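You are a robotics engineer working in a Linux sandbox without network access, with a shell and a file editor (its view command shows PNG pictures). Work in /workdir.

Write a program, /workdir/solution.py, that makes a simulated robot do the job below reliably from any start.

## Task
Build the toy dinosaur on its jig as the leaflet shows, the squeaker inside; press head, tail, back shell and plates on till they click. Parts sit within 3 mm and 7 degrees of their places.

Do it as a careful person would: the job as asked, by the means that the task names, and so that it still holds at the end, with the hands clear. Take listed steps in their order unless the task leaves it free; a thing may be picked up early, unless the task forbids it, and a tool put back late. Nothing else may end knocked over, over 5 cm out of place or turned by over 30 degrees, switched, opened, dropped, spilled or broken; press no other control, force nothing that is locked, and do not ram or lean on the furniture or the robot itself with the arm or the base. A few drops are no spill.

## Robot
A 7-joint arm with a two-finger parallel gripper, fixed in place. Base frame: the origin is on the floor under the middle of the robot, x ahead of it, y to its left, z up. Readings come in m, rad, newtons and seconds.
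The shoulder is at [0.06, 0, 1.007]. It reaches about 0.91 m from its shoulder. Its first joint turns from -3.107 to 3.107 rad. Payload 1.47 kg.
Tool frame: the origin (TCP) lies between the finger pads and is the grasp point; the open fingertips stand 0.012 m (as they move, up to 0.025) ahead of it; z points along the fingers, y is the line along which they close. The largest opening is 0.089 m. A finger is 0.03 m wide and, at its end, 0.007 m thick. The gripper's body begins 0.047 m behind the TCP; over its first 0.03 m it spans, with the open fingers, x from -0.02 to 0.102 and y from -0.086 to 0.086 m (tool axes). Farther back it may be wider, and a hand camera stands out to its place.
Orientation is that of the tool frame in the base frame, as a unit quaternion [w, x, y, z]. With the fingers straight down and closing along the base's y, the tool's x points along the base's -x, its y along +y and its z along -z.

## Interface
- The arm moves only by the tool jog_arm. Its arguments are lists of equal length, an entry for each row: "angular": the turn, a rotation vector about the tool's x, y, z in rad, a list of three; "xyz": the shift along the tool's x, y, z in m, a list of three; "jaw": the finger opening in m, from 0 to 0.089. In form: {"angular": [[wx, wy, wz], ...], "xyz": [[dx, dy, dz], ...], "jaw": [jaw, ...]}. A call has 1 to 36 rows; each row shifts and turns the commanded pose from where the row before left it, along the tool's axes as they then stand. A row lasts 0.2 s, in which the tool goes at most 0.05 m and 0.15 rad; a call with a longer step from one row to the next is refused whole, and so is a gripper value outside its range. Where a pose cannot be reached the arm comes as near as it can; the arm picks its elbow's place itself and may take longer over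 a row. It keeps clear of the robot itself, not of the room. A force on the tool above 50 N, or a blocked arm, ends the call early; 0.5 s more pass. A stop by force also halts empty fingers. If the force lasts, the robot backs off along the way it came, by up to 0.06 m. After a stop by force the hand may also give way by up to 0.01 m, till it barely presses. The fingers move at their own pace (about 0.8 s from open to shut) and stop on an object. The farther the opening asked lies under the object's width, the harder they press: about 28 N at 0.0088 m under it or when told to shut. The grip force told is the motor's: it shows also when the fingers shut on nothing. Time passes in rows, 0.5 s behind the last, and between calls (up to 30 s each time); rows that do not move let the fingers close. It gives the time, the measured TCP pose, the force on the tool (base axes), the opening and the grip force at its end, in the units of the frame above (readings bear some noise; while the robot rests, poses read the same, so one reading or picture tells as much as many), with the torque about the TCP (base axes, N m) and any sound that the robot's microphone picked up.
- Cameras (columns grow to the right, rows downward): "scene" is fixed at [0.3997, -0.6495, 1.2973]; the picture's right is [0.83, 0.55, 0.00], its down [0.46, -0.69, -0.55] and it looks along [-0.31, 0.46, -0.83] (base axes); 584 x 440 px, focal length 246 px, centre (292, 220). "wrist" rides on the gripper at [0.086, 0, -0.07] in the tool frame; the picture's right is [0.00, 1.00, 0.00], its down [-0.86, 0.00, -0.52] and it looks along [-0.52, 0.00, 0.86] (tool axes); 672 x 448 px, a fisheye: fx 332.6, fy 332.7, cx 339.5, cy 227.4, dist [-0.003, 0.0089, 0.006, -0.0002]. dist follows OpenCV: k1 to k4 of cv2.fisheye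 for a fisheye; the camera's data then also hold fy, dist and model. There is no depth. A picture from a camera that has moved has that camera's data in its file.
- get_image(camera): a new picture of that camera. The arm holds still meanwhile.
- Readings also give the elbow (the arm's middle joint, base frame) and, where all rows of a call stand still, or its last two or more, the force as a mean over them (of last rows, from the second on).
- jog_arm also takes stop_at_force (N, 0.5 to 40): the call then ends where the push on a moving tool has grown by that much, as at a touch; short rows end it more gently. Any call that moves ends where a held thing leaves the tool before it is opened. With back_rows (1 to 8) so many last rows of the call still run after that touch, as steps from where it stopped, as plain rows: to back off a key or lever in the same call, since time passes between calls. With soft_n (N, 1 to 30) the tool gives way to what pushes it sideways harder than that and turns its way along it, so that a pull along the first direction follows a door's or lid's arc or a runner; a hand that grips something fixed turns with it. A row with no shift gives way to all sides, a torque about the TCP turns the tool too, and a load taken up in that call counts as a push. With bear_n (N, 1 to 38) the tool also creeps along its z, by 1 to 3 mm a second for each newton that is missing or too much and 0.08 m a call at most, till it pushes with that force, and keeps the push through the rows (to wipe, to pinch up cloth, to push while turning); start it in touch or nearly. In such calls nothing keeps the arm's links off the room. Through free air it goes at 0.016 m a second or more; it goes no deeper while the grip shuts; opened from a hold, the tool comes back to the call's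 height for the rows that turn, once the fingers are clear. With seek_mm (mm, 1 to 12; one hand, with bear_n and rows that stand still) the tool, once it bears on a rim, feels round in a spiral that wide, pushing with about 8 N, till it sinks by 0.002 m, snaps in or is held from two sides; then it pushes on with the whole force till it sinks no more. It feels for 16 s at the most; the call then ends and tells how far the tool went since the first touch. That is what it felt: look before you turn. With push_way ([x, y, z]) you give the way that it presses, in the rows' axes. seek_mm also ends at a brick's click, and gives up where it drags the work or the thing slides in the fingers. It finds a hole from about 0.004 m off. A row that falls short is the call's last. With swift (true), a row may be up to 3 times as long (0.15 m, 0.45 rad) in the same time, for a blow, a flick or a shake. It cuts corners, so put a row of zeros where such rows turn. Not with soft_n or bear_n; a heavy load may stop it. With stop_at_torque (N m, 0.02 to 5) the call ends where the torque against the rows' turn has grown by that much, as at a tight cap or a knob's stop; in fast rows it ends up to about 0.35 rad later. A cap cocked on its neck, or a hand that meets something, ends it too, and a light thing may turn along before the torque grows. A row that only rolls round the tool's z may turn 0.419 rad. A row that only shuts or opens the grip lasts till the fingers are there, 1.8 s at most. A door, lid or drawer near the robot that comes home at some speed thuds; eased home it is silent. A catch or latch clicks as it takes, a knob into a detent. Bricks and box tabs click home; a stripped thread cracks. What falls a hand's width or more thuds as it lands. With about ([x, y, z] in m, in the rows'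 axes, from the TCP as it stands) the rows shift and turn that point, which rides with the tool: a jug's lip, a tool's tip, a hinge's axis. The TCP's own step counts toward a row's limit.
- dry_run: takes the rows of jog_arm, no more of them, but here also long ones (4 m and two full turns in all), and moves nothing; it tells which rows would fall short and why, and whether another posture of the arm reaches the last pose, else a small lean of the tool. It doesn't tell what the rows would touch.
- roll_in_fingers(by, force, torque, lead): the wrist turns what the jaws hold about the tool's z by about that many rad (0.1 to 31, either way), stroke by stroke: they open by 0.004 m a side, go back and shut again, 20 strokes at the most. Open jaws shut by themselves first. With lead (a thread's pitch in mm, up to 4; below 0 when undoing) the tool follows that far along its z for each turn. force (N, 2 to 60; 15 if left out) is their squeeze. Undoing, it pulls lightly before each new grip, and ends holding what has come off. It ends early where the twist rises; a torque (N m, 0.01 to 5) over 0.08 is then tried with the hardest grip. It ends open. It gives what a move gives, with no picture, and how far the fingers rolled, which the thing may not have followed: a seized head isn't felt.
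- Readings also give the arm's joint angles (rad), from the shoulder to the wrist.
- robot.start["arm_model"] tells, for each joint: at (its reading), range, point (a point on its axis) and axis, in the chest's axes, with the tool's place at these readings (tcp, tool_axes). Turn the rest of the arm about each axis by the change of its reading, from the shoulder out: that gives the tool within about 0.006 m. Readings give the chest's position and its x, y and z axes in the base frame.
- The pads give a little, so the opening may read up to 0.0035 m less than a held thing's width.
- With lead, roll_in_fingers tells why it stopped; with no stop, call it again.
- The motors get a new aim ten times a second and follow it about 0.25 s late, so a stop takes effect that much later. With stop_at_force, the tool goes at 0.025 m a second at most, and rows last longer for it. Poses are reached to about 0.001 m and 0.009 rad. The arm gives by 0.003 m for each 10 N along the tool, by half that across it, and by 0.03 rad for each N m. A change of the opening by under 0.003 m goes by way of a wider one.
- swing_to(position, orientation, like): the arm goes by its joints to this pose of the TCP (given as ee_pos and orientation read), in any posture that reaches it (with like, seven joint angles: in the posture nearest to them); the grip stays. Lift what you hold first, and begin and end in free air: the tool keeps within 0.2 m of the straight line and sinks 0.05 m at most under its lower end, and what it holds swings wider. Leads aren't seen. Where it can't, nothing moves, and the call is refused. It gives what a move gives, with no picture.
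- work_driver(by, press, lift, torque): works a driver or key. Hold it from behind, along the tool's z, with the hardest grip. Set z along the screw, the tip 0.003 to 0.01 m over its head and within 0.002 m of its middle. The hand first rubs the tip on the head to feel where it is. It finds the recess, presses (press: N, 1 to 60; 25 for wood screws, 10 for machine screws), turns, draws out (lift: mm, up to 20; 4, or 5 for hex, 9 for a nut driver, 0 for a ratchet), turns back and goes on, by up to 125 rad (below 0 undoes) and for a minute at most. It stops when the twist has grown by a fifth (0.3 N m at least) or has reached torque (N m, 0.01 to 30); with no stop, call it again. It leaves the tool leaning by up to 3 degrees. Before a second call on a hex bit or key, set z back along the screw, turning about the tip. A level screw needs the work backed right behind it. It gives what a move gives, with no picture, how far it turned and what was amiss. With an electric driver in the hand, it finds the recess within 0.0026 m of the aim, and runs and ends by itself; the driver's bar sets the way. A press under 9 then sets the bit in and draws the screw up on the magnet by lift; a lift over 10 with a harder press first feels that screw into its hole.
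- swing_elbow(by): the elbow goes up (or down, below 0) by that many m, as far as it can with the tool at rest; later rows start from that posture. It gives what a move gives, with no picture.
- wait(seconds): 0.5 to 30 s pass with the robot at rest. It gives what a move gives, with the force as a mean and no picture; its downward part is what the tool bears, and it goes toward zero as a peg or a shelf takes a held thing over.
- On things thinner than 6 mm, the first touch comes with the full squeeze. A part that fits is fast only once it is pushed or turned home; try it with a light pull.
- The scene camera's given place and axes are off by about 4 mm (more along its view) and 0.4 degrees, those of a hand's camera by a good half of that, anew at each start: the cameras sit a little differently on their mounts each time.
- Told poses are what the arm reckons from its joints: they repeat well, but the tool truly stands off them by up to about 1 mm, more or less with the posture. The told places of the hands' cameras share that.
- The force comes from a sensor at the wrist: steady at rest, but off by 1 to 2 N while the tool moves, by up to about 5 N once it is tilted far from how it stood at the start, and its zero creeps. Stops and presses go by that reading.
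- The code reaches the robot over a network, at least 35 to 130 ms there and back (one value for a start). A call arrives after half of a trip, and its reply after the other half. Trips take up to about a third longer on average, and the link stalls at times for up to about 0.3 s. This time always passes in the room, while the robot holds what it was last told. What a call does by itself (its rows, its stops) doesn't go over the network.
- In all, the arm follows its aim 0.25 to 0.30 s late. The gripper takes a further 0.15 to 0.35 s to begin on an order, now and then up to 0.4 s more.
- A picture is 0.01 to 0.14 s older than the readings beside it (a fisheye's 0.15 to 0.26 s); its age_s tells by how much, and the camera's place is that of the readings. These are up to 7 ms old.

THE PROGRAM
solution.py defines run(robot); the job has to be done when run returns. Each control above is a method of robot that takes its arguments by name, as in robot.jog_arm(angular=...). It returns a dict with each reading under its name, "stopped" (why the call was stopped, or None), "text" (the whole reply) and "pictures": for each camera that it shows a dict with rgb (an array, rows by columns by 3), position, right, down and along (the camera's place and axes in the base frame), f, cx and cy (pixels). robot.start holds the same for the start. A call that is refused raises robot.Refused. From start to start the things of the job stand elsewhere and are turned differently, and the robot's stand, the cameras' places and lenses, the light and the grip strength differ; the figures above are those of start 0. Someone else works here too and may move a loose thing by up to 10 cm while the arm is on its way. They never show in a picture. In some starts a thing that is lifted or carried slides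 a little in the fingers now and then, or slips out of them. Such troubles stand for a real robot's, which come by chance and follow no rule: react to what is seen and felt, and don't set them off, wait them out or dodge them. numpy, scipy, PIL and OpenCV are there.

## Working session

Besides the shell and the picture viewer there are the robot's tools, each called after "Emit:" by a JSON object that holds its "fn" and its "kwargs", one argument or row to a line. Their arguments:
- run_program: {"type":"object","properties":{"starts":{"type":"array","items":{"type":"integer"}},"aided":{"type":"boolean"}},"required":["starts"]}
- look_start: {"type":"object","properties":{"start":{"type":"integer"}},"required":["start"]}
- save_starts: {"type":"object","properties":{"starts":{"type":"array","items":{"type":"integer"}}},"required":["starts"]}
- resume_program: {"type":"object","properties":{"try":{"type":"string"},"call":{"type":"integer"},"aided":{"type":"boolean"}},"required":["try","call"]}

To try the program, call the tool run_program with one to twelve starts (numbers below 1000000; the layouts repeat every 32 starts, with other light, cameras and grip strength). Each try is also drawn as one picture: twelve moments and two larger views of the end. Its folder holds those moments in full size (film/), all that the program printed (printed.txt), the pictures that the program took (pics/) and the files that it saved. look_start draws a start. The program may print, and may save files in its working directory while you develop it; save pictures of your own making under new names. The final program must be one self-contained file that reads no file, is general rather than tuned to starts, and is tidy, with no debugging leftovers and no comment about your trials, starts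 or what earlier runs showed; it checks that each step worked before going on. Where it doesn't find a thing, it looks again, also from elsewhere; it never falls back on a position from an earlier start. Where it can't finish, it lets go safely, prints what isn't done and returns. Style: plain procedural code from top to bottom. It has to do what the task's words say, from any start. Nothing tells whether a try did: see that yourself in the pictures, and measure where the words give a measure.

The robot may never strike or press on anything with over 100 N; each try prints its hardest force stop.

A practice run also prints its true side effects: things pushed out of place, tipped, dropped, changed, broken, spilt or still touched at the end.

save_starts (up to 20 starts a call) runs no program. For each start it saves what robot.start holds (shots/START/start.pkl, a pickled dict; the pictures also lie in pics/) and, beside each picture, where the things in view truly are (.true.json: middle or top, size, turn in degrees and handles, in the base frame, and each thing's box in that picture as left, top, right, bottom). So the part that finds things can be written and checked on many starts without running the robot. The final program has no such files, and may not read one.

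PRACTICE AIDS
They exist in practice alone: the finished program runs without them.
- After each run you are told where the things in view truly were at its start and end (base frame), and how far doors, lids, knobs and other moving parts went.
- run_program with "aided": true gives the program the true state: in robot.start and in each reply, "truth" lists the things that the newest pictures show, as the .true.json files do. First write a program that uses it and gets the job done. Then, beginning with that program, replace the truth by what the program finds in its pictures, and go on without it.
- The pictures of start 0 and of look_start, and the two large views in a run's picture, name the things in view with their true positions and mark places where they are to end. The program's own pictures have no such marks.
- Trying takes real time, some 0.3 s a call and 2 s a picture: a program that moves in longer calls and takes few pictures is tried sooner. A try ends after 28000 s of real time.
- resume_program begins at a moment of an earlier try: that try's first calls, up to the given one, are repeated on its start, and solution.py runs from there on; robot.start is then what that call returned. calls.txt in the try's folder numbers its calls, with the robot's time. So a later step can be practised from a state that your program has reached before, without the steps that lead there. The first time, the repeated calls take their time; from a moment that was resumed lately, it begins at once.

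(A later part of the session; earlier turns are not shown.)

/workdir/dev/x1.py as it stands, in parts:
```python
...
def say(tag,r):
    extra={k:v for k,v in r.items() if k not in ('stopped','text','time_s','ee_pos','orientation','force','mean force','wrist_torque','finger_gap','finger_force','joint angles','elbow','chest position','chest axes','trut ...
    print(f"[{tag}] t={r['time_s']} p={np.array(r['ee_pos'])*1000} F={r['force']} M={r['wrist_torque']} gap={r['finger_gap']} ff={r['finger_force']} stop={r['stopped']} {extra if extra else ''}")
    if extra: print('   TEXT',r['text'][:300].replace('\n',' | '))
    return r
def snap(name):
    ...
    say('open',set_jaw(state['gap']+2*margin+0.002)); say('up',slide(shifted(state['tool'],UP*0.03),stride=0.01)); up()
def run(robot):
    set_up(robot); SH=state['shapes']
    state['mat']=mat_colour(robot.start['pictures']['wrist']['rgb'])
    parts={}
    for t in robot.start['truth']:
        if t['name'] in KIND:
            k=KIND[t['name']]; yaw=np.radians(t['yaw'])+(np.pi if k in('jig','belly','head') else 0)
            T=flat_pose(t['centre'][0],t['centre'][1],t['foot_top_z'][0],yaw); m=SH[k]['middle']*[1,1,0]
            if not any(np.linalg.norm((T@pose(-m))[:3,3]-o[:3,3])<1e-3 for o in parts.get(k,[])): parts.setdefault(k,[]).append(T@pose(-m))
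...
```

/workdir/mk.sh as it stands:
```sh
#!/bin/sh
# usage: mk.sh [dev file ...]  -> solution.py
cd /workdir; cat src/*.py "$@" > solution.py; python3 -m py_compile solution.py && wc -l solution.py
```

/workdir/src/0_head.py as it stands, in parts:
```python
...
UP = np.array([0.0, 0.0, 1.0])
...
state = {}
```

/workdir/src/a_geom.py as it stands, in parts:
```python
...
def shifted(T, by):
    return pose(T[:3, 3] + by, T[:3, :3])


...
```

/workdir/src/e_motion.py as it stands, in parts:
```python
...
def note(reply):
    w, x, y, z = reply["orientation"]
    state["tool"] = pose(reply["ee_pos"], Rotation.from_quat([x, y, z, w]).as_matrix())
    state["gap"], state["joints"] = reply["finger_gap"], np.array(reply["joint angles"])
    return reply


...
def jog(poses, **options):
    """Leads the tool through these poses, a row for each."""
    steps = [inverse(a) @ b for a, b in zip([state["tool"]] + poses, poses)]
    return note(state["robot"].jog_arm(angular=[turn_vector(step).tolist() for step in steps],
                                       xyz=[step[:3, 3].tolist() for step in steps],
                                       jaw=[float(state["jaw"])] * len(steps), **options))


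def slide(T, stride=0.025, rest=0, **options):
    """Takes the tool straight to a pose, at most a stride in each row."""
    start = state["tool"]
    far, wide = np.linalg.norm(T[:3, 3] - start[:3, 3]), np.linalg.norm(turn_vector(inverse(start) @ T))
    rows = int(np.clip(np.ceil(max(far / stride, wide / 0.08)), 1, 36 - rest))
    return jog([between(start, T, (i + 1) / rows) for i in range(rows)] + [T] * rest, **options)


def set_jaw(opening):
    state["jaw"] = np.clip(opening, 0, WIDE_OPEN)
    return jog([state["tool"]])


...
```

```bash
cd /workdir; grep -v "^   TEXT" runs/007_start12/printed.txt | sed 's/{"joints allow[^}]*\]}//; s/"joints allow[^]]*\]//' | cut -c1-220 | grep -v "^swing" | head -170; grep "^swing" runs/007_start12/printed.txt | head -12
```

```text
jig [ 458.94 -145.33  738.86] 0.771114780531161 mount [ 0.09 -1.14 -2.39]
measured leg [ 543.14 -316.39  745.17] -120.07414210627633 q 0.7601777518639776
[down] t=34.6 p=[ 543.3 -316.4  782.2] F=[0.1, 0.0, 0.1] M=[0.01, 0.03, 0.0] gap=0.038 ff=0.1 stop=None 
[shut] t=36.0 p=[ 543.2 -316.9  783. ] F=[-0.3, -1.0, 1.9] M=[-0.06, 0.04, 0.01] gap=0.0224 ff=22.2 stop=None 
[lift] t=37.4 p=[ 543.2 -317.   812.9] F=[0.2, 0.3, 0.0] M=[-0.06, 0.03, -0.01] gap=0.0224 ff=21.9 stop=None 
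in hand moved [-0.76  0.67 -0.33] [ 12.56 -10.76   3.35] q 0.6483987080367368
goal moved [ 0.41 -0.48  0.73] [-0.26 -2.04  0.01] q 0.7642151416064908
aim err [ 0.51 -0.42 -0.07]
[push 3] t=44.8 p=[ 444.5 -111.4  795.1] F=[-0.1, 0.4, 0.0] M=[-0.04, 0.03, 0.0] gap=0.0224 ff=21.9 stop=stopped in row 4: the force on the tool changed by as much as was asked; the commanded pose now lies on the row's l
      part above goal [ 0.3  -0.47  4.76]
[open] t=46.0 p=[ 444.7 -111.3  796.3] F=[0.0, 0.4, 0.2] M=[-0.06, 0.02, 0.01] gap=0.0304 ff=0.1 stop=None 
[up] t=47.4 p=[ 444.4 -111.2  825.9] F=[0.1, 0.3, -0.1] M=[-0.04, 0.03, 0.0] gap=0.0304 ff=0.0 stop=None 
measured leg [ 335.9  -137.13  739.42] -135.80716441673647 q 0.7376268664484005
[down] t=58.5 p=[ 336.1 -137.2  776.8] F=[0.0, 0.4, 0.2] M=[-0.06, 0.01, 0.0] gap=0.0384 ff=0.1 stop=None 
[shut] t=59.7 p=[ 336.  -137.2  776.7] F=[0.0, 0.4, 0.3] M=[-0.06, 0.01, 0.0] gap=0.0227 ff=21.7 stop=None 
[lift] t=61.1 p=[ 336.3 -137.6  807.2] F=[0.0, 0.3, 0.1] M=[-0.06, 0.01, 0.0] gap=0.0227 ff=22.3 stop=None 
in hand moved [ 0.54  0.31 -1.24] [ 4.61 16.39  0.9 ] q 0.7479386200840449
goal moved [-0.33 -0.27  0.66] [0.06 0.07 1.52] q 0.7317220482617646
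aim err [-0.14 -0.04  0.46]
[push 3] t=68.6 p=[ 474.8 -111.   790.8] F=[0.3, 0.3, 1.3] M=[-0.07, -0.01, 0.0] gap=0.0227 ff=21.6 stop=stopped in row 6: the force on the tool changed by as much as was asked; the commanded pose now lies on the row's l
      part above goal [ 0.54 -0.24  1.92]
[open] t=69.9 p=[ 473.7 -110.4  790.7] F=[0.2, 0.3, 0.0] M=[-0.05, 0.05, 0.0] gap=0.0304 ff=0.1 stop=None 
[up] t=71.3 p=[ 474.  -110.7  820.4] F=[-0.1, 0.2, 0.0] M=[-0.04, 0.0, -0.01] gap=0.0304 ff=0.1 stop=None 
measured leg [ 602.18 -275.74  739.32] -60.2370311445811 q 0.7647742243554391
[down] t=83.3 p=[ 602.1 -275.7  776.5] F=[0.1, 0.2, 0.1] M=[-0.02, 0.02, 0.0] gap=0.0384 ff=0.0 stop=None 
[shut] t=84.6 p=[ 602.1 -275.7  776.6] F=[0.1, 0.2, 0.2] M=[-0.02, 0.02, -0.01] gap=0.0224 ff=21.9 stop=None 
[lift] t=86.0 p=[ 602.  -275.6  806.8] F=[0.2, 0.2, 0.0] M=[-0.02, 0.04, 0.0] gap=0.0224 ff=21.6 stop=None 
in hand moved [ 0.96  0.5  -0.64] [-3.51 13.84  0.59] q 0.7330605955327045
goal moved [0.03 0.42 0.69] [-0.72 -2.86  0.24] q 0.6370736724467508
aim err [ 0.17  0.22 -0.21]
[push 3] t=94.0 p=[ 439.7 -178.6  791.5] F=[0.9, 0.2, 0.6] M=[0.01, 0.0, 0.0] gap=0.022 ff=21.9 stop=stopped in row 6: the force on the tool changed by as much as was asked; the commanded pose now lies on the row's line,
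      part above goal [0.91 0.65 1.98]
[open] t=95.2 p=[ 439.3 -179.7  791.5] F=[0.2, 0.0, 0.0] M=[0.0, 0.03, 0.0] gap=0.03 ff=0.0 stop=None 
[up] t=96.6 p=[ 438.5 -179.3  822.1] F=[0.1, 0.1, 0.0] M=[-0.02, 0.03, -0.01] gap=0.03 ff=0.0 stop=None 
measured leg [ 418.06 -407.6   744.41] -79.0513935758327 q 0.7458992694515503
[down] t=109.2 p=[ 417.8 -407.5  781.9] F=[0.1, 0.1, 0.1] M=[-0.02, 0.03, 0.0] gap=0.038 ff=0.1 stop=None 
[shut] t=110.6 p=[ 417.8 -407.5  782. ] F=[0.2, 0.2, 0.1] M=[-0.04, 0.05, 0.01] gap=0.0227 ff=21.9 stop=None 
[lift] t=112.1 p=[ 418.  -408.   811.7] F=[0.3, 0.1, -0.2] M=[-0.02, 0.06, 0.0] gap=0.0227 ff=21.7 stop=None 
in hand moved [ 0.41  0.26 -2.05] [ 2.15 15.54  1.88] q 0.7273886366776416
goal moved [-0.35  0.39  0.72] [ 0.5  -1.58  0.23] q 0.6067870103382575
aim err [0.47 0.3  0.35]
[push 3] t=119.6 p=[ 478.1 -179.   789.7] F=[0.3, 0.3, 0.5] M=[-0.05, 0.04, 0.01] gap=0.0227 ff=21.9 stop=stopped in row 6: the force on the tool changed by as much as was asked; the commanded pose now lies on the row's 
      part above goal [0.55 0.73 1.27]
[open] t=120.9 p=[ 478.  -178.9  789.7] F=[0.3, 0.1, 0.0] M=[-0.01, 0.05, 0.02] gap=0.0304 ff=0.2 stop=None 
[up] t=122.3 p=[ 477.5 -178.6  819.8] F=[0.0, 0.0, -0.2] M=[0.0, 0.02, 0.01] gap=0.0304 ff=0.0 stop=None 
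measured belly [311.78 174.96 739.59] -101.77489645282816 q 0.8492282294287
[down] t=135.0 p=[311.5 174.6 785.2] F=[0.3, 0.2, 0.0] M=[-0.03, 0.04, 0.01] gap=0.0751 ff=0.0 stop=None 
[shut] t=136.7 p=[311.6 174.7 785.6] F=[-0.3, -0.4, 2.5] M=[-0.01, 0.09, 0.01] gap=0.0584 ff=21.6 stop=None 
[lift] t=138.1 p=[311.7 174.4 815.4] F=[0.1, 0.2, -0.6] M=[-0.03, 0.02, 0.0] gap=0.0584 ff=21.2 stop=None 
in hand moved [ 2.81  2.3  -2.6 ] [-42.31  43.25  28.97] q 0.7996705558374603
goal moved [ 0.06 -0.41  0.08] [-0.79  1.49 -0.62] q 0.6093970887683461
aim err [-0.5  -0.1   0.14]
[push 3] t=147.6 p=[ 461.4 -142.5  817.8] F=[-0.1, 0.1, 0.3] M=[0.02, 0.02, 0.01] gap=0.058 ff=20.9 stop=stopped in row 7: the force on the tool changed by as much as was asked; the commanded pose now lies on the row's l
      part above goal [ 0.02 -0.48  1.54]
[push 6] t=149.0 p=[ 461.5 -143.4  816. ] F=[0.1, -0.4, 0.9] M=[-0.02, -0.01, 0.01] gap=0.0584 ff=21.6 stop=stopped in row 4: the force on the tool changed by as much as was asked; the commanded pose now lies on the row'
      part above goal [ 0.43 -1.45 -0.27]
[open] t=150.2 p=[ 460.8 -142.8  816. ] F=[0.1, 0.0, -0.1] M=[-0.01, 0.04, 0.02] gap=0.072 ff=0.1 stop=None 
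[up] t=151.6 p=[ 460.4 -142.6  846.2] F=[0.2, 0.0, -0.2] M=[0.0, 0.04, 0.0] gap=0.072 ff=0.0 stop=None 
measured belly [ 459.34 -145.45  771.75] 90.1995799340281 q 0.8363104042813547
belly on jig [-0.13 -0.4  32.89]
measured squeaker [ 635.29 -398.89  739.18] 87.0005915120838 q 0.8932548357426842
[down] t=171.1 p=[ 635.3 -398.5  777.2] F=[0.2, -0.1, -0.2] M=[0.02, 0.04, 0.01] gap=0.042 ff=0.1 stop=None 
[shut] t=173.1 p=[ 635.3 -398.5  777.5] F=[0.1, -0.1, 0.1] M=[0.02, 0.02, 0.01] gap=0.0256 ff=21.7 stop=None 
[lift] t=174.5 p=[ 635.3 -398.4  807.6] F=[0.0, 0.1, -0.3] M=[0.0, 0.02, 0.01] gap=0.0256 ff=22.1 stop=None 
in hand moved [-0.21 -0.15 -1.4 ] [ 2.73  5.03 -1.14] q 0.9140666806251572
goal moved [0.25 0.28 0.21] [ 0.48 -0.09  1.24] q 0.8437366096818605
aim err [ 0.13 -0.43 -0.27]
[push 3] t=183.3 p=[ 460.  -145.3  831.2] F=[-0.2, 0.5, 2.5] M=[0.02, 0.0, 0.02] gap=0.0256 ff=21.6 stop=stopped in row 6: the force on the tool changed by as much as was asked; the commanded pose now lies on the row's l
      part above goal [ 0.56 -0.43  0.54]
[open] t=184.5 p=[ 460.1 -145.3  831.4] F=[0.1, 0.2, -0.2] M=[-0.03, 0.04, 0.01] gap=0.0335 ff=0.0 stop=None 
[up] t=185.9 p=[ 459.6 -145.   861.5] F=[0.1, 0.1, -0.5] M=[-0.01, 0.02, 0.0] gap=0.0335 ff=0.1 stop=None 
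measured head [356.6  -72.36 738.86] -170.76463428013008 q 0.8110156268106664
[down] t=196.9 p=[361.2 -70.5 770.1] F=[0.3, 0.3, -0.3] M=[-0.05, 0.05, 0.01] gap=0.0345 ff=0.2 stop=None 
[shut] t=198.1 p=[360.6 -71.6 770.1] F=[0.0, 0.1, -0.3] M=[-0.02, 0.02, 0.01] gap=0.0179 ff=22.1 stop=None 
[lift] t=199.5 p=[361.2 -71.6 800.9] F=[0.1, 0.2, -0.8] M=[-0.04, 0.03, 0.01] gap=0.0179 ff=22.0 stop=None 
in hand moved [ 0.58  1.17 -0.37] [-13.29  -5.36  -2.51] q 0.6057871779762672
goal moved [ 0.06 -0.5   0.3 ] [-0.35 -0.21 -1.87] q 0.7265953420668361
aim err [-0.18  0.02 -0.06]
[push 2] t=208.2 p=[ 460.8 -113.2  835.2] F=[0.1, 0.2, -0.7] M=[-0.02, 0.04, -0.01] gap=0.0179 ff=21.3 stop=stopped in row 4: the force on the tool changed by as much as was asked; the commanded pose now lies on the row'
      part above goal [ 0.39 -0.54 10.65]
[push 3] t=209.4 p=[ 460.7 -112.8  833.4] F=[-0.1, -0.2, -0.7] M=[-0.01, 0.02, -0.01] gap=0.0179 ff=22.6 stop=stopped in row 3: the force on the tool changed by as much as was asked; the commanded pose now lies on the ro
      part above goal [ 0.29 -0.14  8.85]
[push 3] t=210.7 p=[ 460.8 -112.7  830.2] F=[-0.1, 0.2, -0.5] M=[-0.03, 0.01, 0.0] gap=0.0179 ff=21.8 stop=stopped in row 3: the force on the tool changed by as much as was asked; the commanded pose now lies on the row's
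      part above goal [ 0.39 -0.04  5.65]
[push 4] t=211.7 p=[ 461.  -112.7  829.3] F=[-0.5, 0.2, -0.1] M=[0.0, 0.06, -0.01] gap=0.0179 ff=21.8 stop=stopped in row 2: the force on the tool changed by as much as was asked; the commanded pose now lies on the row's
      part above goal [ 0.59 -0.04  4.75]
[push 4] t=212.8 p=[ 460.5 -113.   828.6] F=[-0.1, 0.4, -0.5] M=[-0.06, 0.04, -0.01] gap=0.0179 ff=22.0 stop=stopped in row 2: the force on the tool changed by as much as was asked; the commanded pose now lies on the row
      part above goal [ 0.09 -0.34  4.05]
[push 5] t=213.9 p=[ 460.9 -112.8  828.3] F=[-0.7, 0.7, 0.1] M=[-0.04, 0.04, 0.0] gap=0.0179 ff=22.2 stop=stopped in row 2: the force on the tool changed by as much as was asked; the commanded pose now lies on the row's 
      part above goal [ 0.49 -0.14  3.75]
[push 5] t=215.1 p=[ 460.7 -113.   827.8] F=[-0.1, 0.4, -0.6] M=[-0.05, 0.04, 0.0] gap=0.0179 ff=21.3 stop=stopped in row 3: the force on the tool changed by as much as was asked; the commanded pose now lies on the row's
      part above goal [ 0.29 -0.34  3.25]
[push 6] t=216.2 p=[ 460.7 -112.9  827.6] F=[-1.2, 0.8, 0.7] M=[-0.03, 0.07, 0.0] gap=0.0179 ff=22.3 stop=stopped in row 3: the force on the tool changed by as much as was asked; the commanded pose now lies on the row's 
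      part above goal [ 0.21 -0.24  3.05]
[open] t=217.4 p=[ 461.3 -114.2  827.6] F=[0.0, 0.4, -0.4] M=[-0.06, 0.01, 0.0] gap=0.0216 ff=0.1 stop=None 
[up] t=218.9 p=[ 460.7 -113.1  857.3] F=[0.0, 0.2, -0.5] M=[-0.02, 0.01, 0.0] gap=0.0216 ff=0.1 stop=None 
measured head [ 459.68 -110.05  795.62] 90.69189226891322 q 0.6608727351513874
head on belly [35.35 -0.48 23.94]
measured tail [642.46 188.38 739.08] -101.98930801461341 q 0.7738572892224223
[down] t=239.3 p=[643.8 193.7 770.5] F=[0.0, 0.1, -0.2] M=[-0.01, 0.01, 0.01] gap=0.0345 ff=0.0 stop=None 
[shut] t=240.7 p=[643.6 194.  770.8] F=[0.0, 0.2, -0.4] M=[-0.02, 0.0, 0.0] gap=0.0185 ff=22.3 stop=None 
[lift] t=242.2 p=[644.2 193.8 800.6] F=[0.2, 0.5, 0.0] M=[-0.06, 0.04, 0.0] gap=0.0185 ff=21.7 stop=None 
in hand moved [-0.6  -1.28 -1.02] [  3.17   5.77 -32.99] q 0.7189979834731979
goal moved [ 0.14 -0.02  0.02] [ 0.78 -0.11 -1.82] q 0.7980902073320401
aim err [ 0.53 -0.45  0.49]
[push 2] t=251.6 p=[ 460.9 -176.   835.1] F=[-0.1, 0.8, -0.8] M=[-0.04, 0.04, 0.01] gap=0.0185 ff=21.2 stop=stopped in row 5: the force on the tool changed by as much as was asked; the commanded pose now lies on the row'
      part above goal [-0.16 -0.73 10.64]
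[push 3] t=253.2 p=[ 461.1 -176.1  827.6] F=[-0.2, 1.3, 0.8] M=[-0.06, 0.03, 0.01] gap=0.0185 ff=21.8 stop=stopped in row 5: the force on the tool changed by as much as was asked; the commanded pose now lies on the row's
      part above goal [ 0.13 -0.74  3.12]
[push 3] t=254.3 p=[ 461.1 -176.   827.6] F=[-0.2, 1.3, 0.4] M=[-0.08, 0.0, 0.01] gap=0.0185 ff=21.9 stop=stopped in row 2: the force on the tool changed by as much as was asked; the commanded pose now lies on the row's 
      part above goal [ 0.13 -0.64  3.12]
[push 4] t=255.4 p=[ 461.2 -176.   827.6] F=[-0.2, 1.0, 0.2] M=[-0.06, 0.03, 0.01] gap=0.0185 ff=22.2 stop=stopped in row 2: the force on the tool changed by as much as was asked; the commanded pose now lies on the row's
      part above goal [ 0.23 -0.73  3.13]
[push 4] t=256.5 p=[ 461.1 -176.1  827.6] F=[-0.4, 1.4, 0.4] M=[-0.04, -0.03, 0.0] gap=0.0185 ff=22.6 stop=stopped in row 2: the force on the tool changed by as much as was asked; the commanded pose now lies on the row's
      part above goal [ 0.13 -0.74  3.12]
[push 5] t=257.6 p=[ 461.1 -176.1  827.6] F=[0.0, 1.3, 0.5] M=[-0.05, 0.04, 0.0] gap=0.0185 ff=21.7 stop=stopped in row 3: the force on the tool changed by as much as was asked; the commanded pose now lies on the row's l
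      part above goal [ 0.13 -0.74  3.12]
[push 5] t=258.7 p=[ 461.2 -176.   827.6] F=[-0.2, 1.1, 0.5] M=[-0.05, 0.0, 0.01] gap=0.0185 ff=22.0 stop=stopped in row 2: the force on the tool changed by as much as was asked; the commanded pose now lies on the row's 
      part above goal [ 0.23 -0.64  3.12]
[push 6] t=259.8 p=[ 461.2 -176.2  827.6] F=[-0.4, 1.6, 0.6] M=[-0.04, 0.01, 0.01] gap=0.0185 ff=22.0 stop=stopped in row 3: the force on the tool changed by as much as was asked; the commanded pose now lies on the row's
      part above goal [ 0.23 -0.84  3.12]
[open] t=261.6 p=[ 461.2 -176.2  827.6] F=[0.1, 0.6, -0.6] M=[-0.08, 0.02, 0.01] gap=0.0224 ff=0.0 stop=None 
[up] t=263.0 p=[ 460.9 -176.   857.8] F=[0.2, 0.6, -0.3] M=[-0.09, 0.04, 0.01] gap=0.0224 ff=0.1 stop=None 
measured tail [ 459.6  -181.49  793.95] -90.499209637783 q 0.625103175276692
tail on belly [-36.08  -0.16  22.15]
measured back [485.14 255.84 743.05] -157.02949893459763 q 0.7032089309686032
[down] t=283.8 p=[484.5 255.9 772.5] F=[0.0, 0.4, -0.2] M=[-0.06, 0.02, 0.0] gap=0.0744 ff=0.1 stop=None 
[shut] t=285.8 p=[484.4 255.8 772.6] F=[0.2, 0.4, -0.3] M=[-0.06, 0.04, 0.0] gap=0.0588 ff=21.6 stop=None 
[lift] t=287.2 p=[485.1 255.5 802.3] F=[0.0, 0.4, -0.9] M=[-0.06, 0.0, 0.0] gap=0.0588 ff=21.7 stop=None 
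in hand moved [ 1.68  1.04 -1.8 ] [ 6.88  1.34 -2.6 ] q 0.717901727993257
goal moved [-0.05 -0.87 -0.16] [ 0.52 -0.19 -1.58] q 0.7024313231841963
aim err [0.01 0.67 0.58]
[push 2] t=295.6 p=[ 461.1 -143.3  833.1] F=[-0.2, 0.3, -0.3] M=[-0.03, 0.0, 0.01] gap=0.0588 ff=21.5 stop=stopped in row 6: the force on the tool changed by as much as was asked; the commanded pose now lies on the row's
      part above goal [ 0.45 -0.36  1.62]
[push 3] t=296.7 p=[ 461.2 -143.2  832.7] F=[-0.3, 0.4, -0.6] M=[-0.06, 0.02, 0.02] gap=0.0588 ff=21.9 stop=stopped in row 3: the force on the tool changed by as much as was asked; the commanded pose now lies on the row'
      part above goal [ 0.55 -0.34  1.23]
[push 3] t=297.9 p=[ 461.2 -143.5  832.7] F=[-0.2, 0.5, 0.1] M=[-0.08, 0.01, 0.02] gap=0.0588 ff=21.7 stop=stopped in row 3: the force on the tool changed by as much as was asked; the commanded pose now lies on the row's
      part above goal [ 0.55 -0.64  1.23]
[push 4] t=299.0 p=[ 461.2 -143.5  832.7] F=[-0.2, 0.6, 0.2] M=[-0.09, 0.03, 0.01] gap=0.0588 ff=21.5 stop=stopped in row 3: the force on the tool changed by as much as was asked; the commanded pose now lies on the row's
      part above goal [ 0.55 -0.64  1.23]
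[push 4] t=300.1 p=[ 461.2 -143.5  832.7] F=[-0.1, 0.6, 0.1] M=[-0.09, 0.04, 0.02] gap=0.0588 ff=22.0 stop=stopped in row 2: the force on the tool changed by as much as was asked; the commanded pose now lies on the row's
      part above goal [ 0.55 -0.64  1.23]
[push 5] t=301.2 p=[ 461.3 -143.5  832.6] F=[-0.3, 0.6, 0.1] M=[-0.11, 0.02, 0.02] gap=0.0588 ff=21.5 stop=stopped in row 3: the force on the tool changed by as much as was asked; the commanded pose now lies on the row's
      part above goal [ 0.65 -0.64  1.13]
[push 5] t=302.4 p=[ 461.3 -143.7  832.4] F=[-0.5, 0.6, 0.5] M=[-0.1, 0.0, 0.02] gap=0.0588 ff=21.8 stop=stopped in row 3: the force on the tool changed by as much as was asked; the commanded pose now lies on the row's l
      part above goal [ 0.65 -0.84  0.93]
[push 6] t=303.6 p=[ 461.3 -143.8  832.3] F=[-0.6, 0.6, 0.5] M=[-0.1, 0.0, 0.02] gap=0.0588 ff=21.4 stop=stopped in row 3: the force on the tool changed by as much as was asked; the commanded pose now lies on the row's l
      part above goal [ 0.65 -0.94  0.83]
[open] t=305.1 p=[ 461.3 -143.7  832.3] F=[-0.1, 0.5, -0.3] M=[-0.07, 0.0, 0.0] gap=0.0732 ff=0.1 stop=None 
[up] t=306.5 p=[ 460.4 -143.4  861.8] F=[-0.4, 0.7, -0.5] M=[-0.09, -0.03, -0.01] gap=0.0732 ff=0.1 stop=None 
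measured back [ 459.73 -146.37  803.71] 90.11207253743493 q 0.7850146913526562
back on belly [-0.97 -0.42 31.97]
Traceback (most recent call last):
  File "solution.py", line 775, in run
    T=parts[k].pop(); az=az_near(heading(T),T[:3,3]); state['jaw']=0.03; T=measure(k,T,az); az=az_near(heading(T),T[:3,3])
                                                                           ~~~~~~~^^^^^^^^
  File "solution.py", line 696, in measure
    go(aimed_at(c,0.2,downward(a))); slide(state['tool'],rest=1); views.append(snap(kind.replace(' ','')))
    ~~^^^^^^^^^^^^^^^^^^^^^^^^^^^^^
  File "solution.py", line 686, in go
    r=swing(T,P[0]['joints']); e=inverse(T)@state['tool']
              ~^^^
IndexError: list index out of range
swing t 6.8 err [ 0.39  0.41 -0.33] [2.8  0.4  0.74] dj [ 0.08  0.   -0.08 -0.   -0.01  0.    0.01] None
swing t 10.3 err [ 0.37  0.07 -0.05] [0.   0.   0.88] dj [ 0.12  0.   -0.12 -0.    0.01 -0.   -0.01] None
swing t 13.2 err [-0.12 -0.52 -0.27] [-1.62  2.32  0.26] dj [ 0.04 -0.   -0.04  0.    0.   -0.   -0.  ] None
swing t 16.0 err [-0.32 -0.09 -0.45] [-2.76 -0.59  0.25] dj [ 0.1   0.   -0.1  -0.    0.01  0.   -0.01] None
swing t 19.5 err [-0.26  0.03  0.37] [ 1.91  0.59 -0.67] dj [ 0.14 -0.   -0.14  0.   -0.01 -0.    0.01] None
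swing t 25.0 err [ 0.18 -0.2  -0.35] [0.   0.   4.36] dj [-0.01  0.    0.02  0.   -0.01  0.    0.01] None
swing t 28.8 err [-0.34 -0.22  0.45] [ 1.92 -0.57  2.06] dj [ 0.01 -0.   -0.01  0.    0.01 -0.   -0.  ] None
swing t 40.3 err [-0.02 -0.47 -0.13] [ 0.    0.   -4.13] dj [-0.12 -0.    0.12  0.    0.02  0.   -0.02] None
swing t 49.9 err [ 0.19 -0.66  0.25] [-1.95 -0.44 -0.33] dj [ 0.02 -0.   -0.02  0.   -0.01 -0.    0.01] None
swing t 53.2 err [-0.04 -0.06  0.25] [ 0.    0.   -0.93] dj [ 0.  0. -0. -0. -0. -0.  0.] None
swing t 63.8 err [ 0.3  -0.2  -0.18] [2.   0.   1.87] dj [-0.04 -0.    0.04  0.    0.    0.    0.  ] None
swing t 74.0 err [-0.32  0.25  0.35] [ 2.38 -1.53  4.56] dj [-0.01  0.    0.01 -0.   -0.01  0.    0.01] None
```

View /workdir/runs/007_start12/film.png

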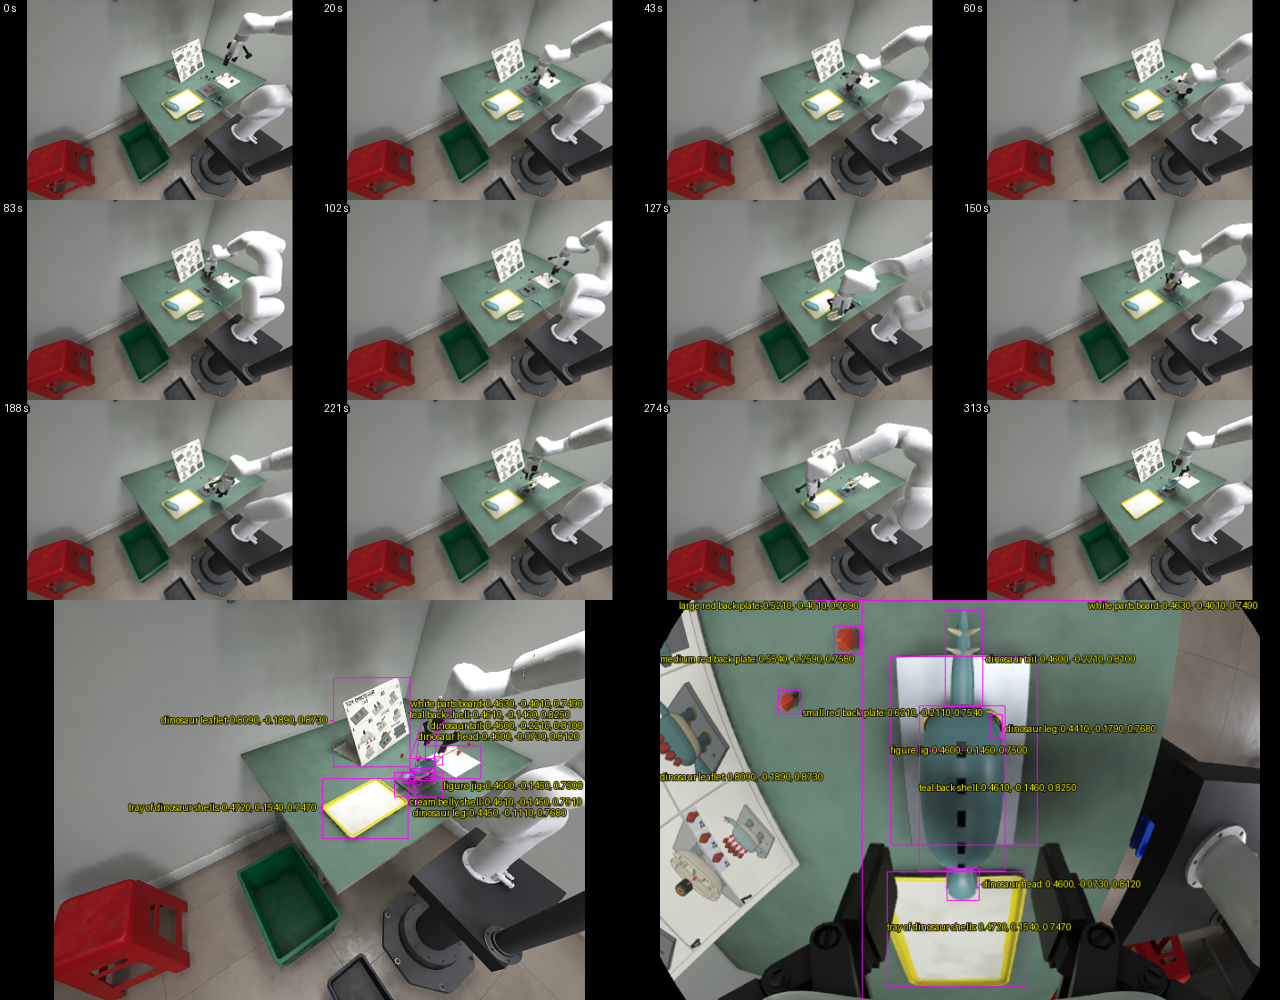

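```bash
cd /workdir; sed -n 1,5p runs/007_start12/calls.txt | cut -c1-200; awk 'NR>140' runs/007_start12/calls.txt | cut -c1-160 | head -100; grep -m1 "push 3" runs/007_start12/printed.txt
```

```text
1 6.8 s swing_to
2 7.8 s jog_arm
3 7.9 s get_image
4 10.3 s swing_to
5 11.3 s jog_arm
141 185.9 s jog_arm
142 187.8 s swing_to
143 189.2 s jog_arm
144 189.3 s get_image
145 191.1 s swing_to
146 192.1 s jog_arm
147 192.2 s get_image
148 193.8 s jog_arm
149 195.1 s jog_arm
150 196.9 s jog_arm
151 198.1 s jog_arm
152 199.5 s jog_arm
153 200.9 s jog_arm
154 203.7 s swing_to
155 205.3 s jog_arm
156 205.4 s get_image
157 206.7 s jog_arm
158 208.2 s jog_arm
159 209.4 s jog_arm
160 210.7 s jog_arm
161 211.7 s jog_arm
162 212.8 s jog_arm
163 213.9 s jog_arm
164 215.1 s jog_arm
165 216.2 s jog_arm
166 217.4 s jog_arm
167 218.9 s jog_arm
168 219.7 s jog_arm
169 221.4 s swing_to
170 222.9 s jog_arm
171 223.0 s get_image
172 224.8 s swing_to
173 225.8 s jog_arm
174 225.9 s get_image
175 230.5 s swing_to
176 231.6 s jog_arm
177 231.7 s get_image
178 233.5 s swing_to
179 234.6 s jog_arm
180 234.7 s get_image
181 236.3 s jog_arm
182 237.5 s jog_arm
183 239.3 s jog_arm
184 240.7 s jog_arm
185 242.2 s jog_arm
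186 243.6 s jog_arm
187 246.2 s swing_to
188 247.8 s jog_arm
189 247.9 s get_image
190 250.0 s jog_arm
191 251.6 s jog_arm
192 253.2 s jog_arm
193 254.3 s jog_arm
194 255.4 s jog_arm
195 256.5 s jog_arm
196 257.6 s jog_arm
197 258.7 s jog_arm
198 259.8 s jog_arm
199 261.6 s jog_arm
200 263.0 s jog_arm
201 263.8 s jog_arm
202 266.9 s swing_to
203 268.4 s jog_arm
204 268.5 s get_image
205 270.3 s swing_to
206 271.3 s jog_arm
207 271.4 s get_image
208 274.3 s swing_to
209 275.9 s jog_arm
210 276.0 s get_image
211 277.9 s swing_to
212 278.9 s jog_arm
213 279.0 s get_image
214 280.8 s jog_arm
215 282.0 s jog_arm
216 283.8 s jog_arm
217 285.8 s jog_arm
218 287.2 s jog_arm
219 288.6 s jog_arm
220 290.7 s swing_to
221 292.3 s jog_arm
222 292.4 s get_image
223 293.9 s jog_arm
224 295.6 s jog_arm
225 296.7 s jog_arm
226 297.9 s jog_arm
227 299.0 s jog_arm
228 300.1 s jog_arm
229 301.2 s jog_arm
230 302.4 s jog_arm
231 303.6 s jog_arm
232 305.1 s jog_arm
233 306.5 s jog_arm
234 308.4 s swing_to
235 309.8 s jog_arm
236 310.0 s get_image
237 311.8 s swing_to
238 312.8 s jog_arm
239 312.9 s get_image
[push 3] t=44.8 p=[ 444.5 -111.4  795.1] F=[-0.1, 0.4, 0.0] M=[-0.04, 0.03, 0.0] gap=0.0224 ff=21.9 stop=stopped in row 4: the force on the tool changed by as much as was asked; the commanded pose now lies on the row's line, as far along as the tool got {"joints allow a turn about the tool's z of": [3.316, -2.793], 'stopped in row 4': "the force on the tool changed by as much as was asked; the commanded pose now lies on the row's line, as far along as the tool got"}
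```

```bash
cd /workdir; python3 - <<'EOF'
s=open('dev/x1.py').read()
head=s[:s.index('def run(robot):')]
head=head.replace("'truth','pictures')}","'truth','pictures',\"joints allow a turn about the tool's z of\") and not k.startswith('stopped')}").replace("""print('   TEXT',r['text'][:300].replace('\\n',' | '))""","""print('   TEXT',r['text'][-260:].replace('\\n',' | '))""").replace("stop={r['stopped']}","stop={str(r['stopped'])[:60]}")
open('dev/xl.py','w').write(head)
EOF
cat > dev/x2.py <<'EOF'
def run(robot):
    print(robot.start.keys())
    note(robot.start); state.update(robot=robot,jaw=0)
    for f in (8,10,12,15,18,22,26,30):
        r=say(f'push {f}',slide(shifted(state['tool'],-UP*0.012),stride=0.002,stop_at_force=f))
    r=say('bear',jog([state['tool']]*5,bear_n=20))
    print(r['text'])
EOF
./mk.sh dev/xl.py dev/x2.py
```

```text
742 solution.py
```

Emit:
{"fn": "resume_program", "kwargs": {
  "try": "runs/007_start12",
  "call": 165,
  "aided": true
}}

```text
start 12: the program ran to its end; ended at 232 s after 9 calls; force stops 0; side effects: dino head is still touched; dino belly is still touched; picture: runs/008_start12/film.png
truly, at the start (base frame, m): figure jig middle [0.46, -0.145, 0.75], turned -90.0 degrees; cream belly shell middle [0.313, 0.175, 0.759], turned 78.0 degrees; dinosaur leg middle [0.544, -0.316, 0.76], turned -120.0 degrees; dinosaur leg middle [0.337, -0.137, 0.754], turned -136.0 degrees; dinosaur leg middle [0.603, -0.276, 0.754], turned -61.0 degrees; dinosaur leg middle [0.416, -0.412, 0.76], turned -79.0 degrees; black squeaker middle [0.636, -0.399, 0.752], turned 87.0 degrees; dinosaur head middle [0.321, -0.078, 0.755], turned 9.0 degrees; dinosaur tail middle [0.636, 0.15, 0.755], turned -102.0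 degrees; teal back shell middle [0.486, 0.256, 0.765], turned -157.0 degrees; small red back plate middle [0.621, -0.211, 0.754], turned -127.0 degrees; medium red back plate middle [0.554, -0.259, 0.758], turned -92.0 degrees; large red back plate middle [0.518, -0.405, 0.769], turned -90.0 degrees; medium red back plate middle [0.474, -0.46, 0.764], turned 38.0 degrees; small red back plate middle [0.501, -0.588, 0.754], turned 142.0 degrees; white parts board middle [0.46, -0.405, 0.749], turned -90.0 degrees
truly, at the end (base frame, m): figure jig middle [0.46, -0.145, 0.75], turned -90.0 degrees; cream belly shell middle [0.461, -0.146, 0.791], turned -90.0 degrees; dinosaur leg middle [0.445, -0.111, 0.768], turned -98.0 degrees; dinosaur leg middle [0.442, -0.179, 0.768], turned -34.0 degrees; black squeaker middle [0.461, -0.145, 0.806], turned 122.0 degrees; dinosaur head middle [0.462, -0.073, 0.812], turned -90.0 degrees; dinosaur tail middle [0.636, 0.15, 0.755], turned -102.0 degrees; teal back shell middle [0.486, 0.256, 0.765], turned -157.0 degrees; small red back plate middle [0.621, -0.211, 0.754], turned -127.0 degrees; medium red back plate middle [0.554, -0.259, 0.758], turned -92.0 degrees; tray of dinosaur shells middle [0.472, 0.154, 0.747], turned -88.0 degrees; white parts board middle [0.463, -0.401, 0.749], turned -90.0 degrees; dinosaur leaflet middle [0.809, -0.189, 0.873], turned -79.0 degrees
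dict_keys(['stopped', 'text', 'time_s', 'ee_pos', 'orientation', 'force', 'wrist_torque', 'finger_gap', 'finger_force', 'joint angles', 'elbow', "joints allow a turn about the tool's z of", 'chest position', 'chest axes', 'stopped in row 3', 'truth', 'pictures', 'arm_model'])
[push 8] t=217.5 p=[ 461.1 -112.5  827.7] F=[-0.8, 0.8, 0.4] M=[-0.01, 0.09, 0.01] gap=0.0179 ff=21.5 stop=stopped in row 3: the force on the tool changed by as much a 
[push 10] t=219.0 p=[ 461.1 -112.5  827.6] F=[-0.9, 0.7, 0.6] M=[-0.03, 0.08, 0.01] gap=0.0179 ff=21.7 stop=stopped in row 4: the force on the tool changed by as much a 
[push 12] t=220.6 p=[ 461.1 -112.4  827.6] F=[-0.9, 0.7, 0.9] M=[-0.03, 0.1, 0.0] gap=0.0179 ff=21.6 stop=stopped in row 5: the force on the tool changed by as much a 
[push 15] t=222.3 p=[ 461.2 -112.4  827.6] F=[-1.2, 0.7, 0.9] M=[-0.02, 0.11, 0.0] gap=0.0179 ff=22.0 stop=stopped in row 5: the force on the tool changed by as much a 
[push 18] t=224.0 p=[ 461.3 -112.4  827.6] F=[-1.9, 0.6, 1.3] M=[-0.02, 0.08, 0.0] gap=0.0179 ff=22.0 stop=stopped in row 6: the force on the tool changed by as much a 
[push 22] t=226.1 p=[ 461.3 -112.3  827.5] F=[-1.9, 0.8, 1.9] M=[-0.02, 0.15, 0.01] gap=0.0179 ff=21.6 stop=stopped in row 7: the force on the tool changed by as much a 
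[push 26] t=228.4 p=[ 461.5 -112.1  827.5] F=[-1.3, 0.6, 1.8] M=[0.02, 0.11, 0.02] gap=0.0179 ff=21.4 stop=stopped in row 7: the force on the tool changed by as much a 
[push 30] t=230.4 p=[ 461.6 -112.2  827.1] F=[-10.5, 5.3, 25.8] M=[0.08, 0.58, -0.05] gap=0.0179 ff=21.8 stop=None 
[bear] t=232.0 p=[ 461.5 -112.3  827.2] F=[-8.3, 4.4, 19.7] M=[0.07, 0.48, -0.04] gap=0.0179 ff=22.3 stop=None 
time_s: 232.0
ee_pos: [0.4615, -0.1123, 0.8272]
orientation: [-0.002, -0.704, 0.71, -0.003]
force: [-8.3, 4.4, 19.7]
mean force: [-8.61, 4.51, 20.62]
wrist_torque: [0.07, 0.48, -0.04]
finger_gap: 0.0179
finger_force: 22.3
joint angles: [-0.276, 0.059, 0.005, 2.423, -0.012, 0.66, 1.319]
elbow: [0.127, -0.019, 1.296]
joints allow a turn about the tool's z of: [1.745, -4.363]
chest position: [-0.0005, 0.0003, 1.007]
chest axes: [[1.0, 0.0, 0.0005], [0.0, 1.0, -0.0002], [-0.0005, 0.0002, 1.0]]
```

```bash
cd /workdir; grep -i -c "click\|sound\|heard" runs/007_start12/printed.txt; grep -o "{.*" runs/007_start12/printed.txt | sed 's/\[[^]]*\]//g; s/row [0-9]*/row/' | sort | uniq -c; ls runs/008_start12 runs/008_start12/film
```

```text
0
     31 {"joints allow a turn about the tool's z of": , 'stopped in row': "the force on the tool changed by as much as was asked; the commanded pose now lies on the row's line, as far along as the tool got"}
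     45 {"joints allow a turn about the tool's z of": }
runs/008_start12:
calls.txt
film
film.png
printed.txt
solution.py

runs/008_start12/film:
00_0s.png
01_20s.png
02_37s.png
03_54s.png
04_71s.png
05_89s.png
06_102s.png
07_120s.png
08_142s.png
09_168s.png
10_198s.png
11_232s.png
```

View /workdir/runs/008_start12/film.png

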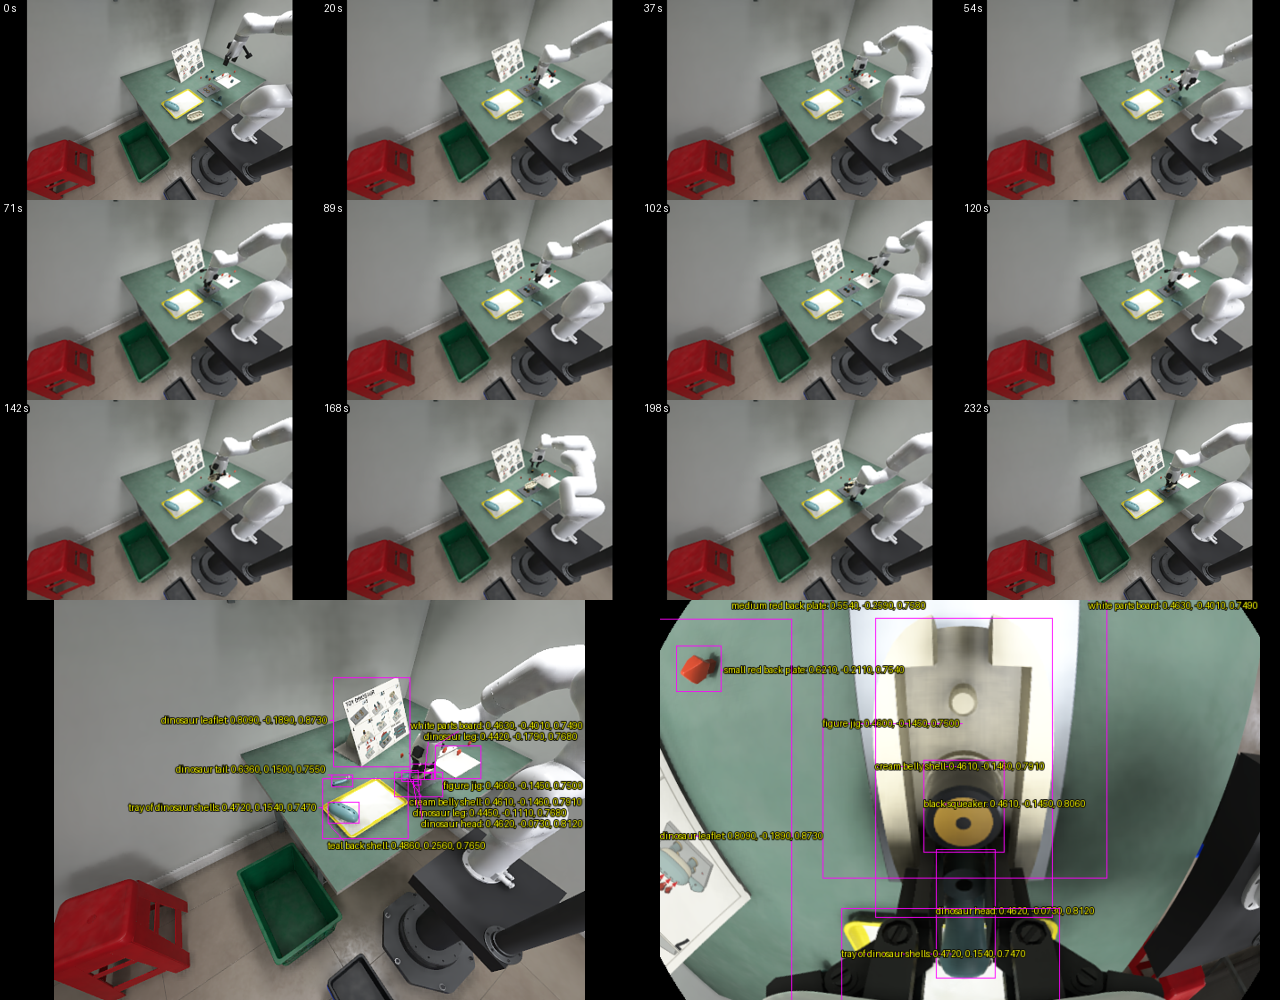

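```bash
cd /workdir; cat > dev/x2.py <<'EOF'
def run(robot):
    note(robot.start); state.update(robot=robot,jaw=0)
    say('shut',set_jaw(0))
    T=state['tool'].copy(); T[:3,3]=[0.4603,-0.1075,0.845]
    say('above',slide(T,rest=2))
    for f in (2,4,6,8,10,12,15,18,22,26):
        r=say(f'push {f}',slide(shifted(state['tool'],-UP*0.016),stride=0.002,stop_at_force=f))
    say('up',slide(shifted(state['tool'],UP*0.04)))
EOF
./mk.sh dev/xl.py dev/x2.py
```

```text
743 solution.py
```

Emit:
{"fn": "resume_program", "kwargs": {
  "try": "runs/007_start12",
  "call": 167,
  "aided": true
}}

```text
start 12: the program ran to its end; ended at 239 s after 13 calls; force stops 0; side effects: none; picture: runs/009_start12/film.png
truly, at the start (base frame, m): figure jig middle [0.46, -0.145, 0.75], turned -90.0 degrees; cream belly shell middle [0.313, 0.175, 0.759], turned 78.0 degrees; dinosaur leg middle [0.544, -0.316, 0.76], turned -120.0 degrees; dinosaur leg middle [0.337, -0.137, 0.754], turned -136.0 degrees; dinosaur leg middle [0.603, -0.276, 0.754], turned -61.0 degrees; dinosaur leg middle [0.416, -0.412, 0.76], turned -79.0 degrees; black squeaker middle [0.636, -0.399, 0.752], turned 87.0 degrees; dinosaur head middle [0.321, -0.078, 0.755], turned 9.0 degrees; dinosaur tail middle [0.636, 0.15, 0.755], turned -102.0 degrees; teal back shell middle [0.486, 0.256, 0.765], turned -157.0 degrees; small red back plate middle [0.621, -0.211, 0.754], turned -127.0 degrees; medium red back plate middle [0.554, -0.259, 0.758], turned -92.0 degrees; large red back plate middle [0.518, -0.405, 0.769], turned -90.0 degrees; medium red back plate middle [0.474, -0.46, 0.764], turned 38.0 degrees; small red back plate middle [0.501, -0.588, 0.754], turned 142.0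 degrees; white parts board middle [0.46, -0.405, 0.749], turned -90.0 degrees
truly, at the end (base frame, m): figure jig middle [0.46, -0.145, 0.75], turned -90.0 degrees; cream belly shell middle [0.461, -0.146, 0.791], turned -90.0 degrees; dinosaur leg middle [0.445, -0.111, 0.768], turned -98.0 degrees; black squeaker middle [0.461, -0.145, 0.806], turned 123.0 degrees; dinosaur head middle [0.46, -0.073, 0.809], turned -90.0 degrees; dinosaur tail middle [0.636, 0.15, 0.755], turned -102.0 degrees; teal back shell middle [0.486, 0.256, 0.765], turned -157.0 degrees; small red back plate middle [0.621, -0.211, 0.754], turned -127.0 degrees; medium red back plate middle [0.554, -0.259, 0.758], turned -92.0 degrees; tray of dinosaur shells middle [0.472, 0.154, 0.747], turned -88.0 degrees; white parts board middle [0.463, -0.401, 0.749], turned -90.0 degrees; dinosaur leaflet middle [0.809, -0.189, 0.873], turned -79.0 degrees
[shut] t=220.1 p=[ 461.2 -113.   857.5] F=[0.2, 0.1, -0.6] M=[-0.02, 0.04, 0.01] gap=0.0 ff=18.2 stop=None 
[above] t=221.3 p=[ 459.6 -108.2  844.9] F=[0.2, 0.1, -0.3] M=[0.0, 0.05, 0.01] gap=0.0 ff=18.0 stop=None 
[push 2] t=223.2 p=[ 459.3 -107.9  836.6] F=[0.1, 0.1, 0.1] M=[-0.01, 0.03, 0.01] gap=0.0 ff=18.5 stop=stopped in row 6: the force on the tool changed by as much a 
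[push 4] t=224.2 p=[ 460.1 -108.1  836.7] F=[0.0, 0.0, 0.0] M=[0.0, 0.01, 0.01] gap=0.0 ff=17.8 stop=stopped in row 2: the force on the tool changed by as much a 
[push 6] t=225.5 p=[ 460.2 -108.1  836.6] F=[0.2, 0.1, -0.5] M=[-0.01, 0.03, 0.01] gap=0.0 ff=17.7 stop=stopped in row 3: the force on the tool changed by as much a 
[push 8] t=227.1 p=[ 460.6 -108.   833.3] F=[0.0, 0.3, 0.4] M=[-0.01, 0.07, 0.0] gap=0.0 ff=17.8 stop=stopped in row 5: the force on the tool changed by as much a {'heard': 'snap'}
   TEXT position: [-0.0001, -0.0001, 1.007] | chest axes: [[1.0, 0.0, 0.0], [0.0, 1.0, 0.0], [0.0, 0.0, 1.0]] | heard: snap | stopped in row 5: the force on the tool changed by as much as was asked; the commanded pose now lies on the row's line, as far along as the tool got
[push 10] t=228.6 p=[ 460.8 -108.   833.3] F=[0.3, 0.3, 0.2] M=[-0.03, 0.05, 0.02] gap=0.0 ff=18.2 stop=stopped in row 4: the force on the tool changed by as much a 
[push 12] t=230.1 p=[ 461.  -107.8  833.3] F=[-0.4, 0.5, 0.9] M=[-0.02, 0.04, 0.01] gap=0.0 ff=18.1 stop=stopped in row 5: the force on the tool changed by as much a 
[push 15] t=231.8 p=[ 461.1 -108.   833.2] F=[-0.6, 0.5, 0.9] M=[-0.05, 0.04, 0.0] gap=0.0 ff=17.5 stop=stopped in row 5: the force on the tool changed by as much a 
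[push 18] t=233.8 p=[ 461.3 -107.7  833.2] F=[-0.6, 0.6, 0.7] M=[-0.04, 0.03, 0.0] gap=0.0 ff=17.8 stop=stopped in row 7: the force on the tool changed by as much a 
[push 22] t=235.9 p=[ 461.3 -107.9  833.2] F=[0.1, 0.5, 1.2] M=[-0.02, 0.04, 0.0] gap=0.0 ff=18.1 stop=stopped in row 7: the force on the tool changed by as much a 
[push 26] t=238.2 p=[ 461.2 -107.8  833.2] F=[0.2, 0.4, 1.5] M=[-0.04, 0.0, 0.01] gap=0.0 ff=17.8 stop=stopped in row 8: the force on the tool changed by as much a 
[up] t=239.2 p=[ 459.3 -107.4  872.9] F=[0.2, 0.2, -0.3] M=[-0.01, 0.04, 0.0] gap=0.0 ff=18.4 stop=None
```

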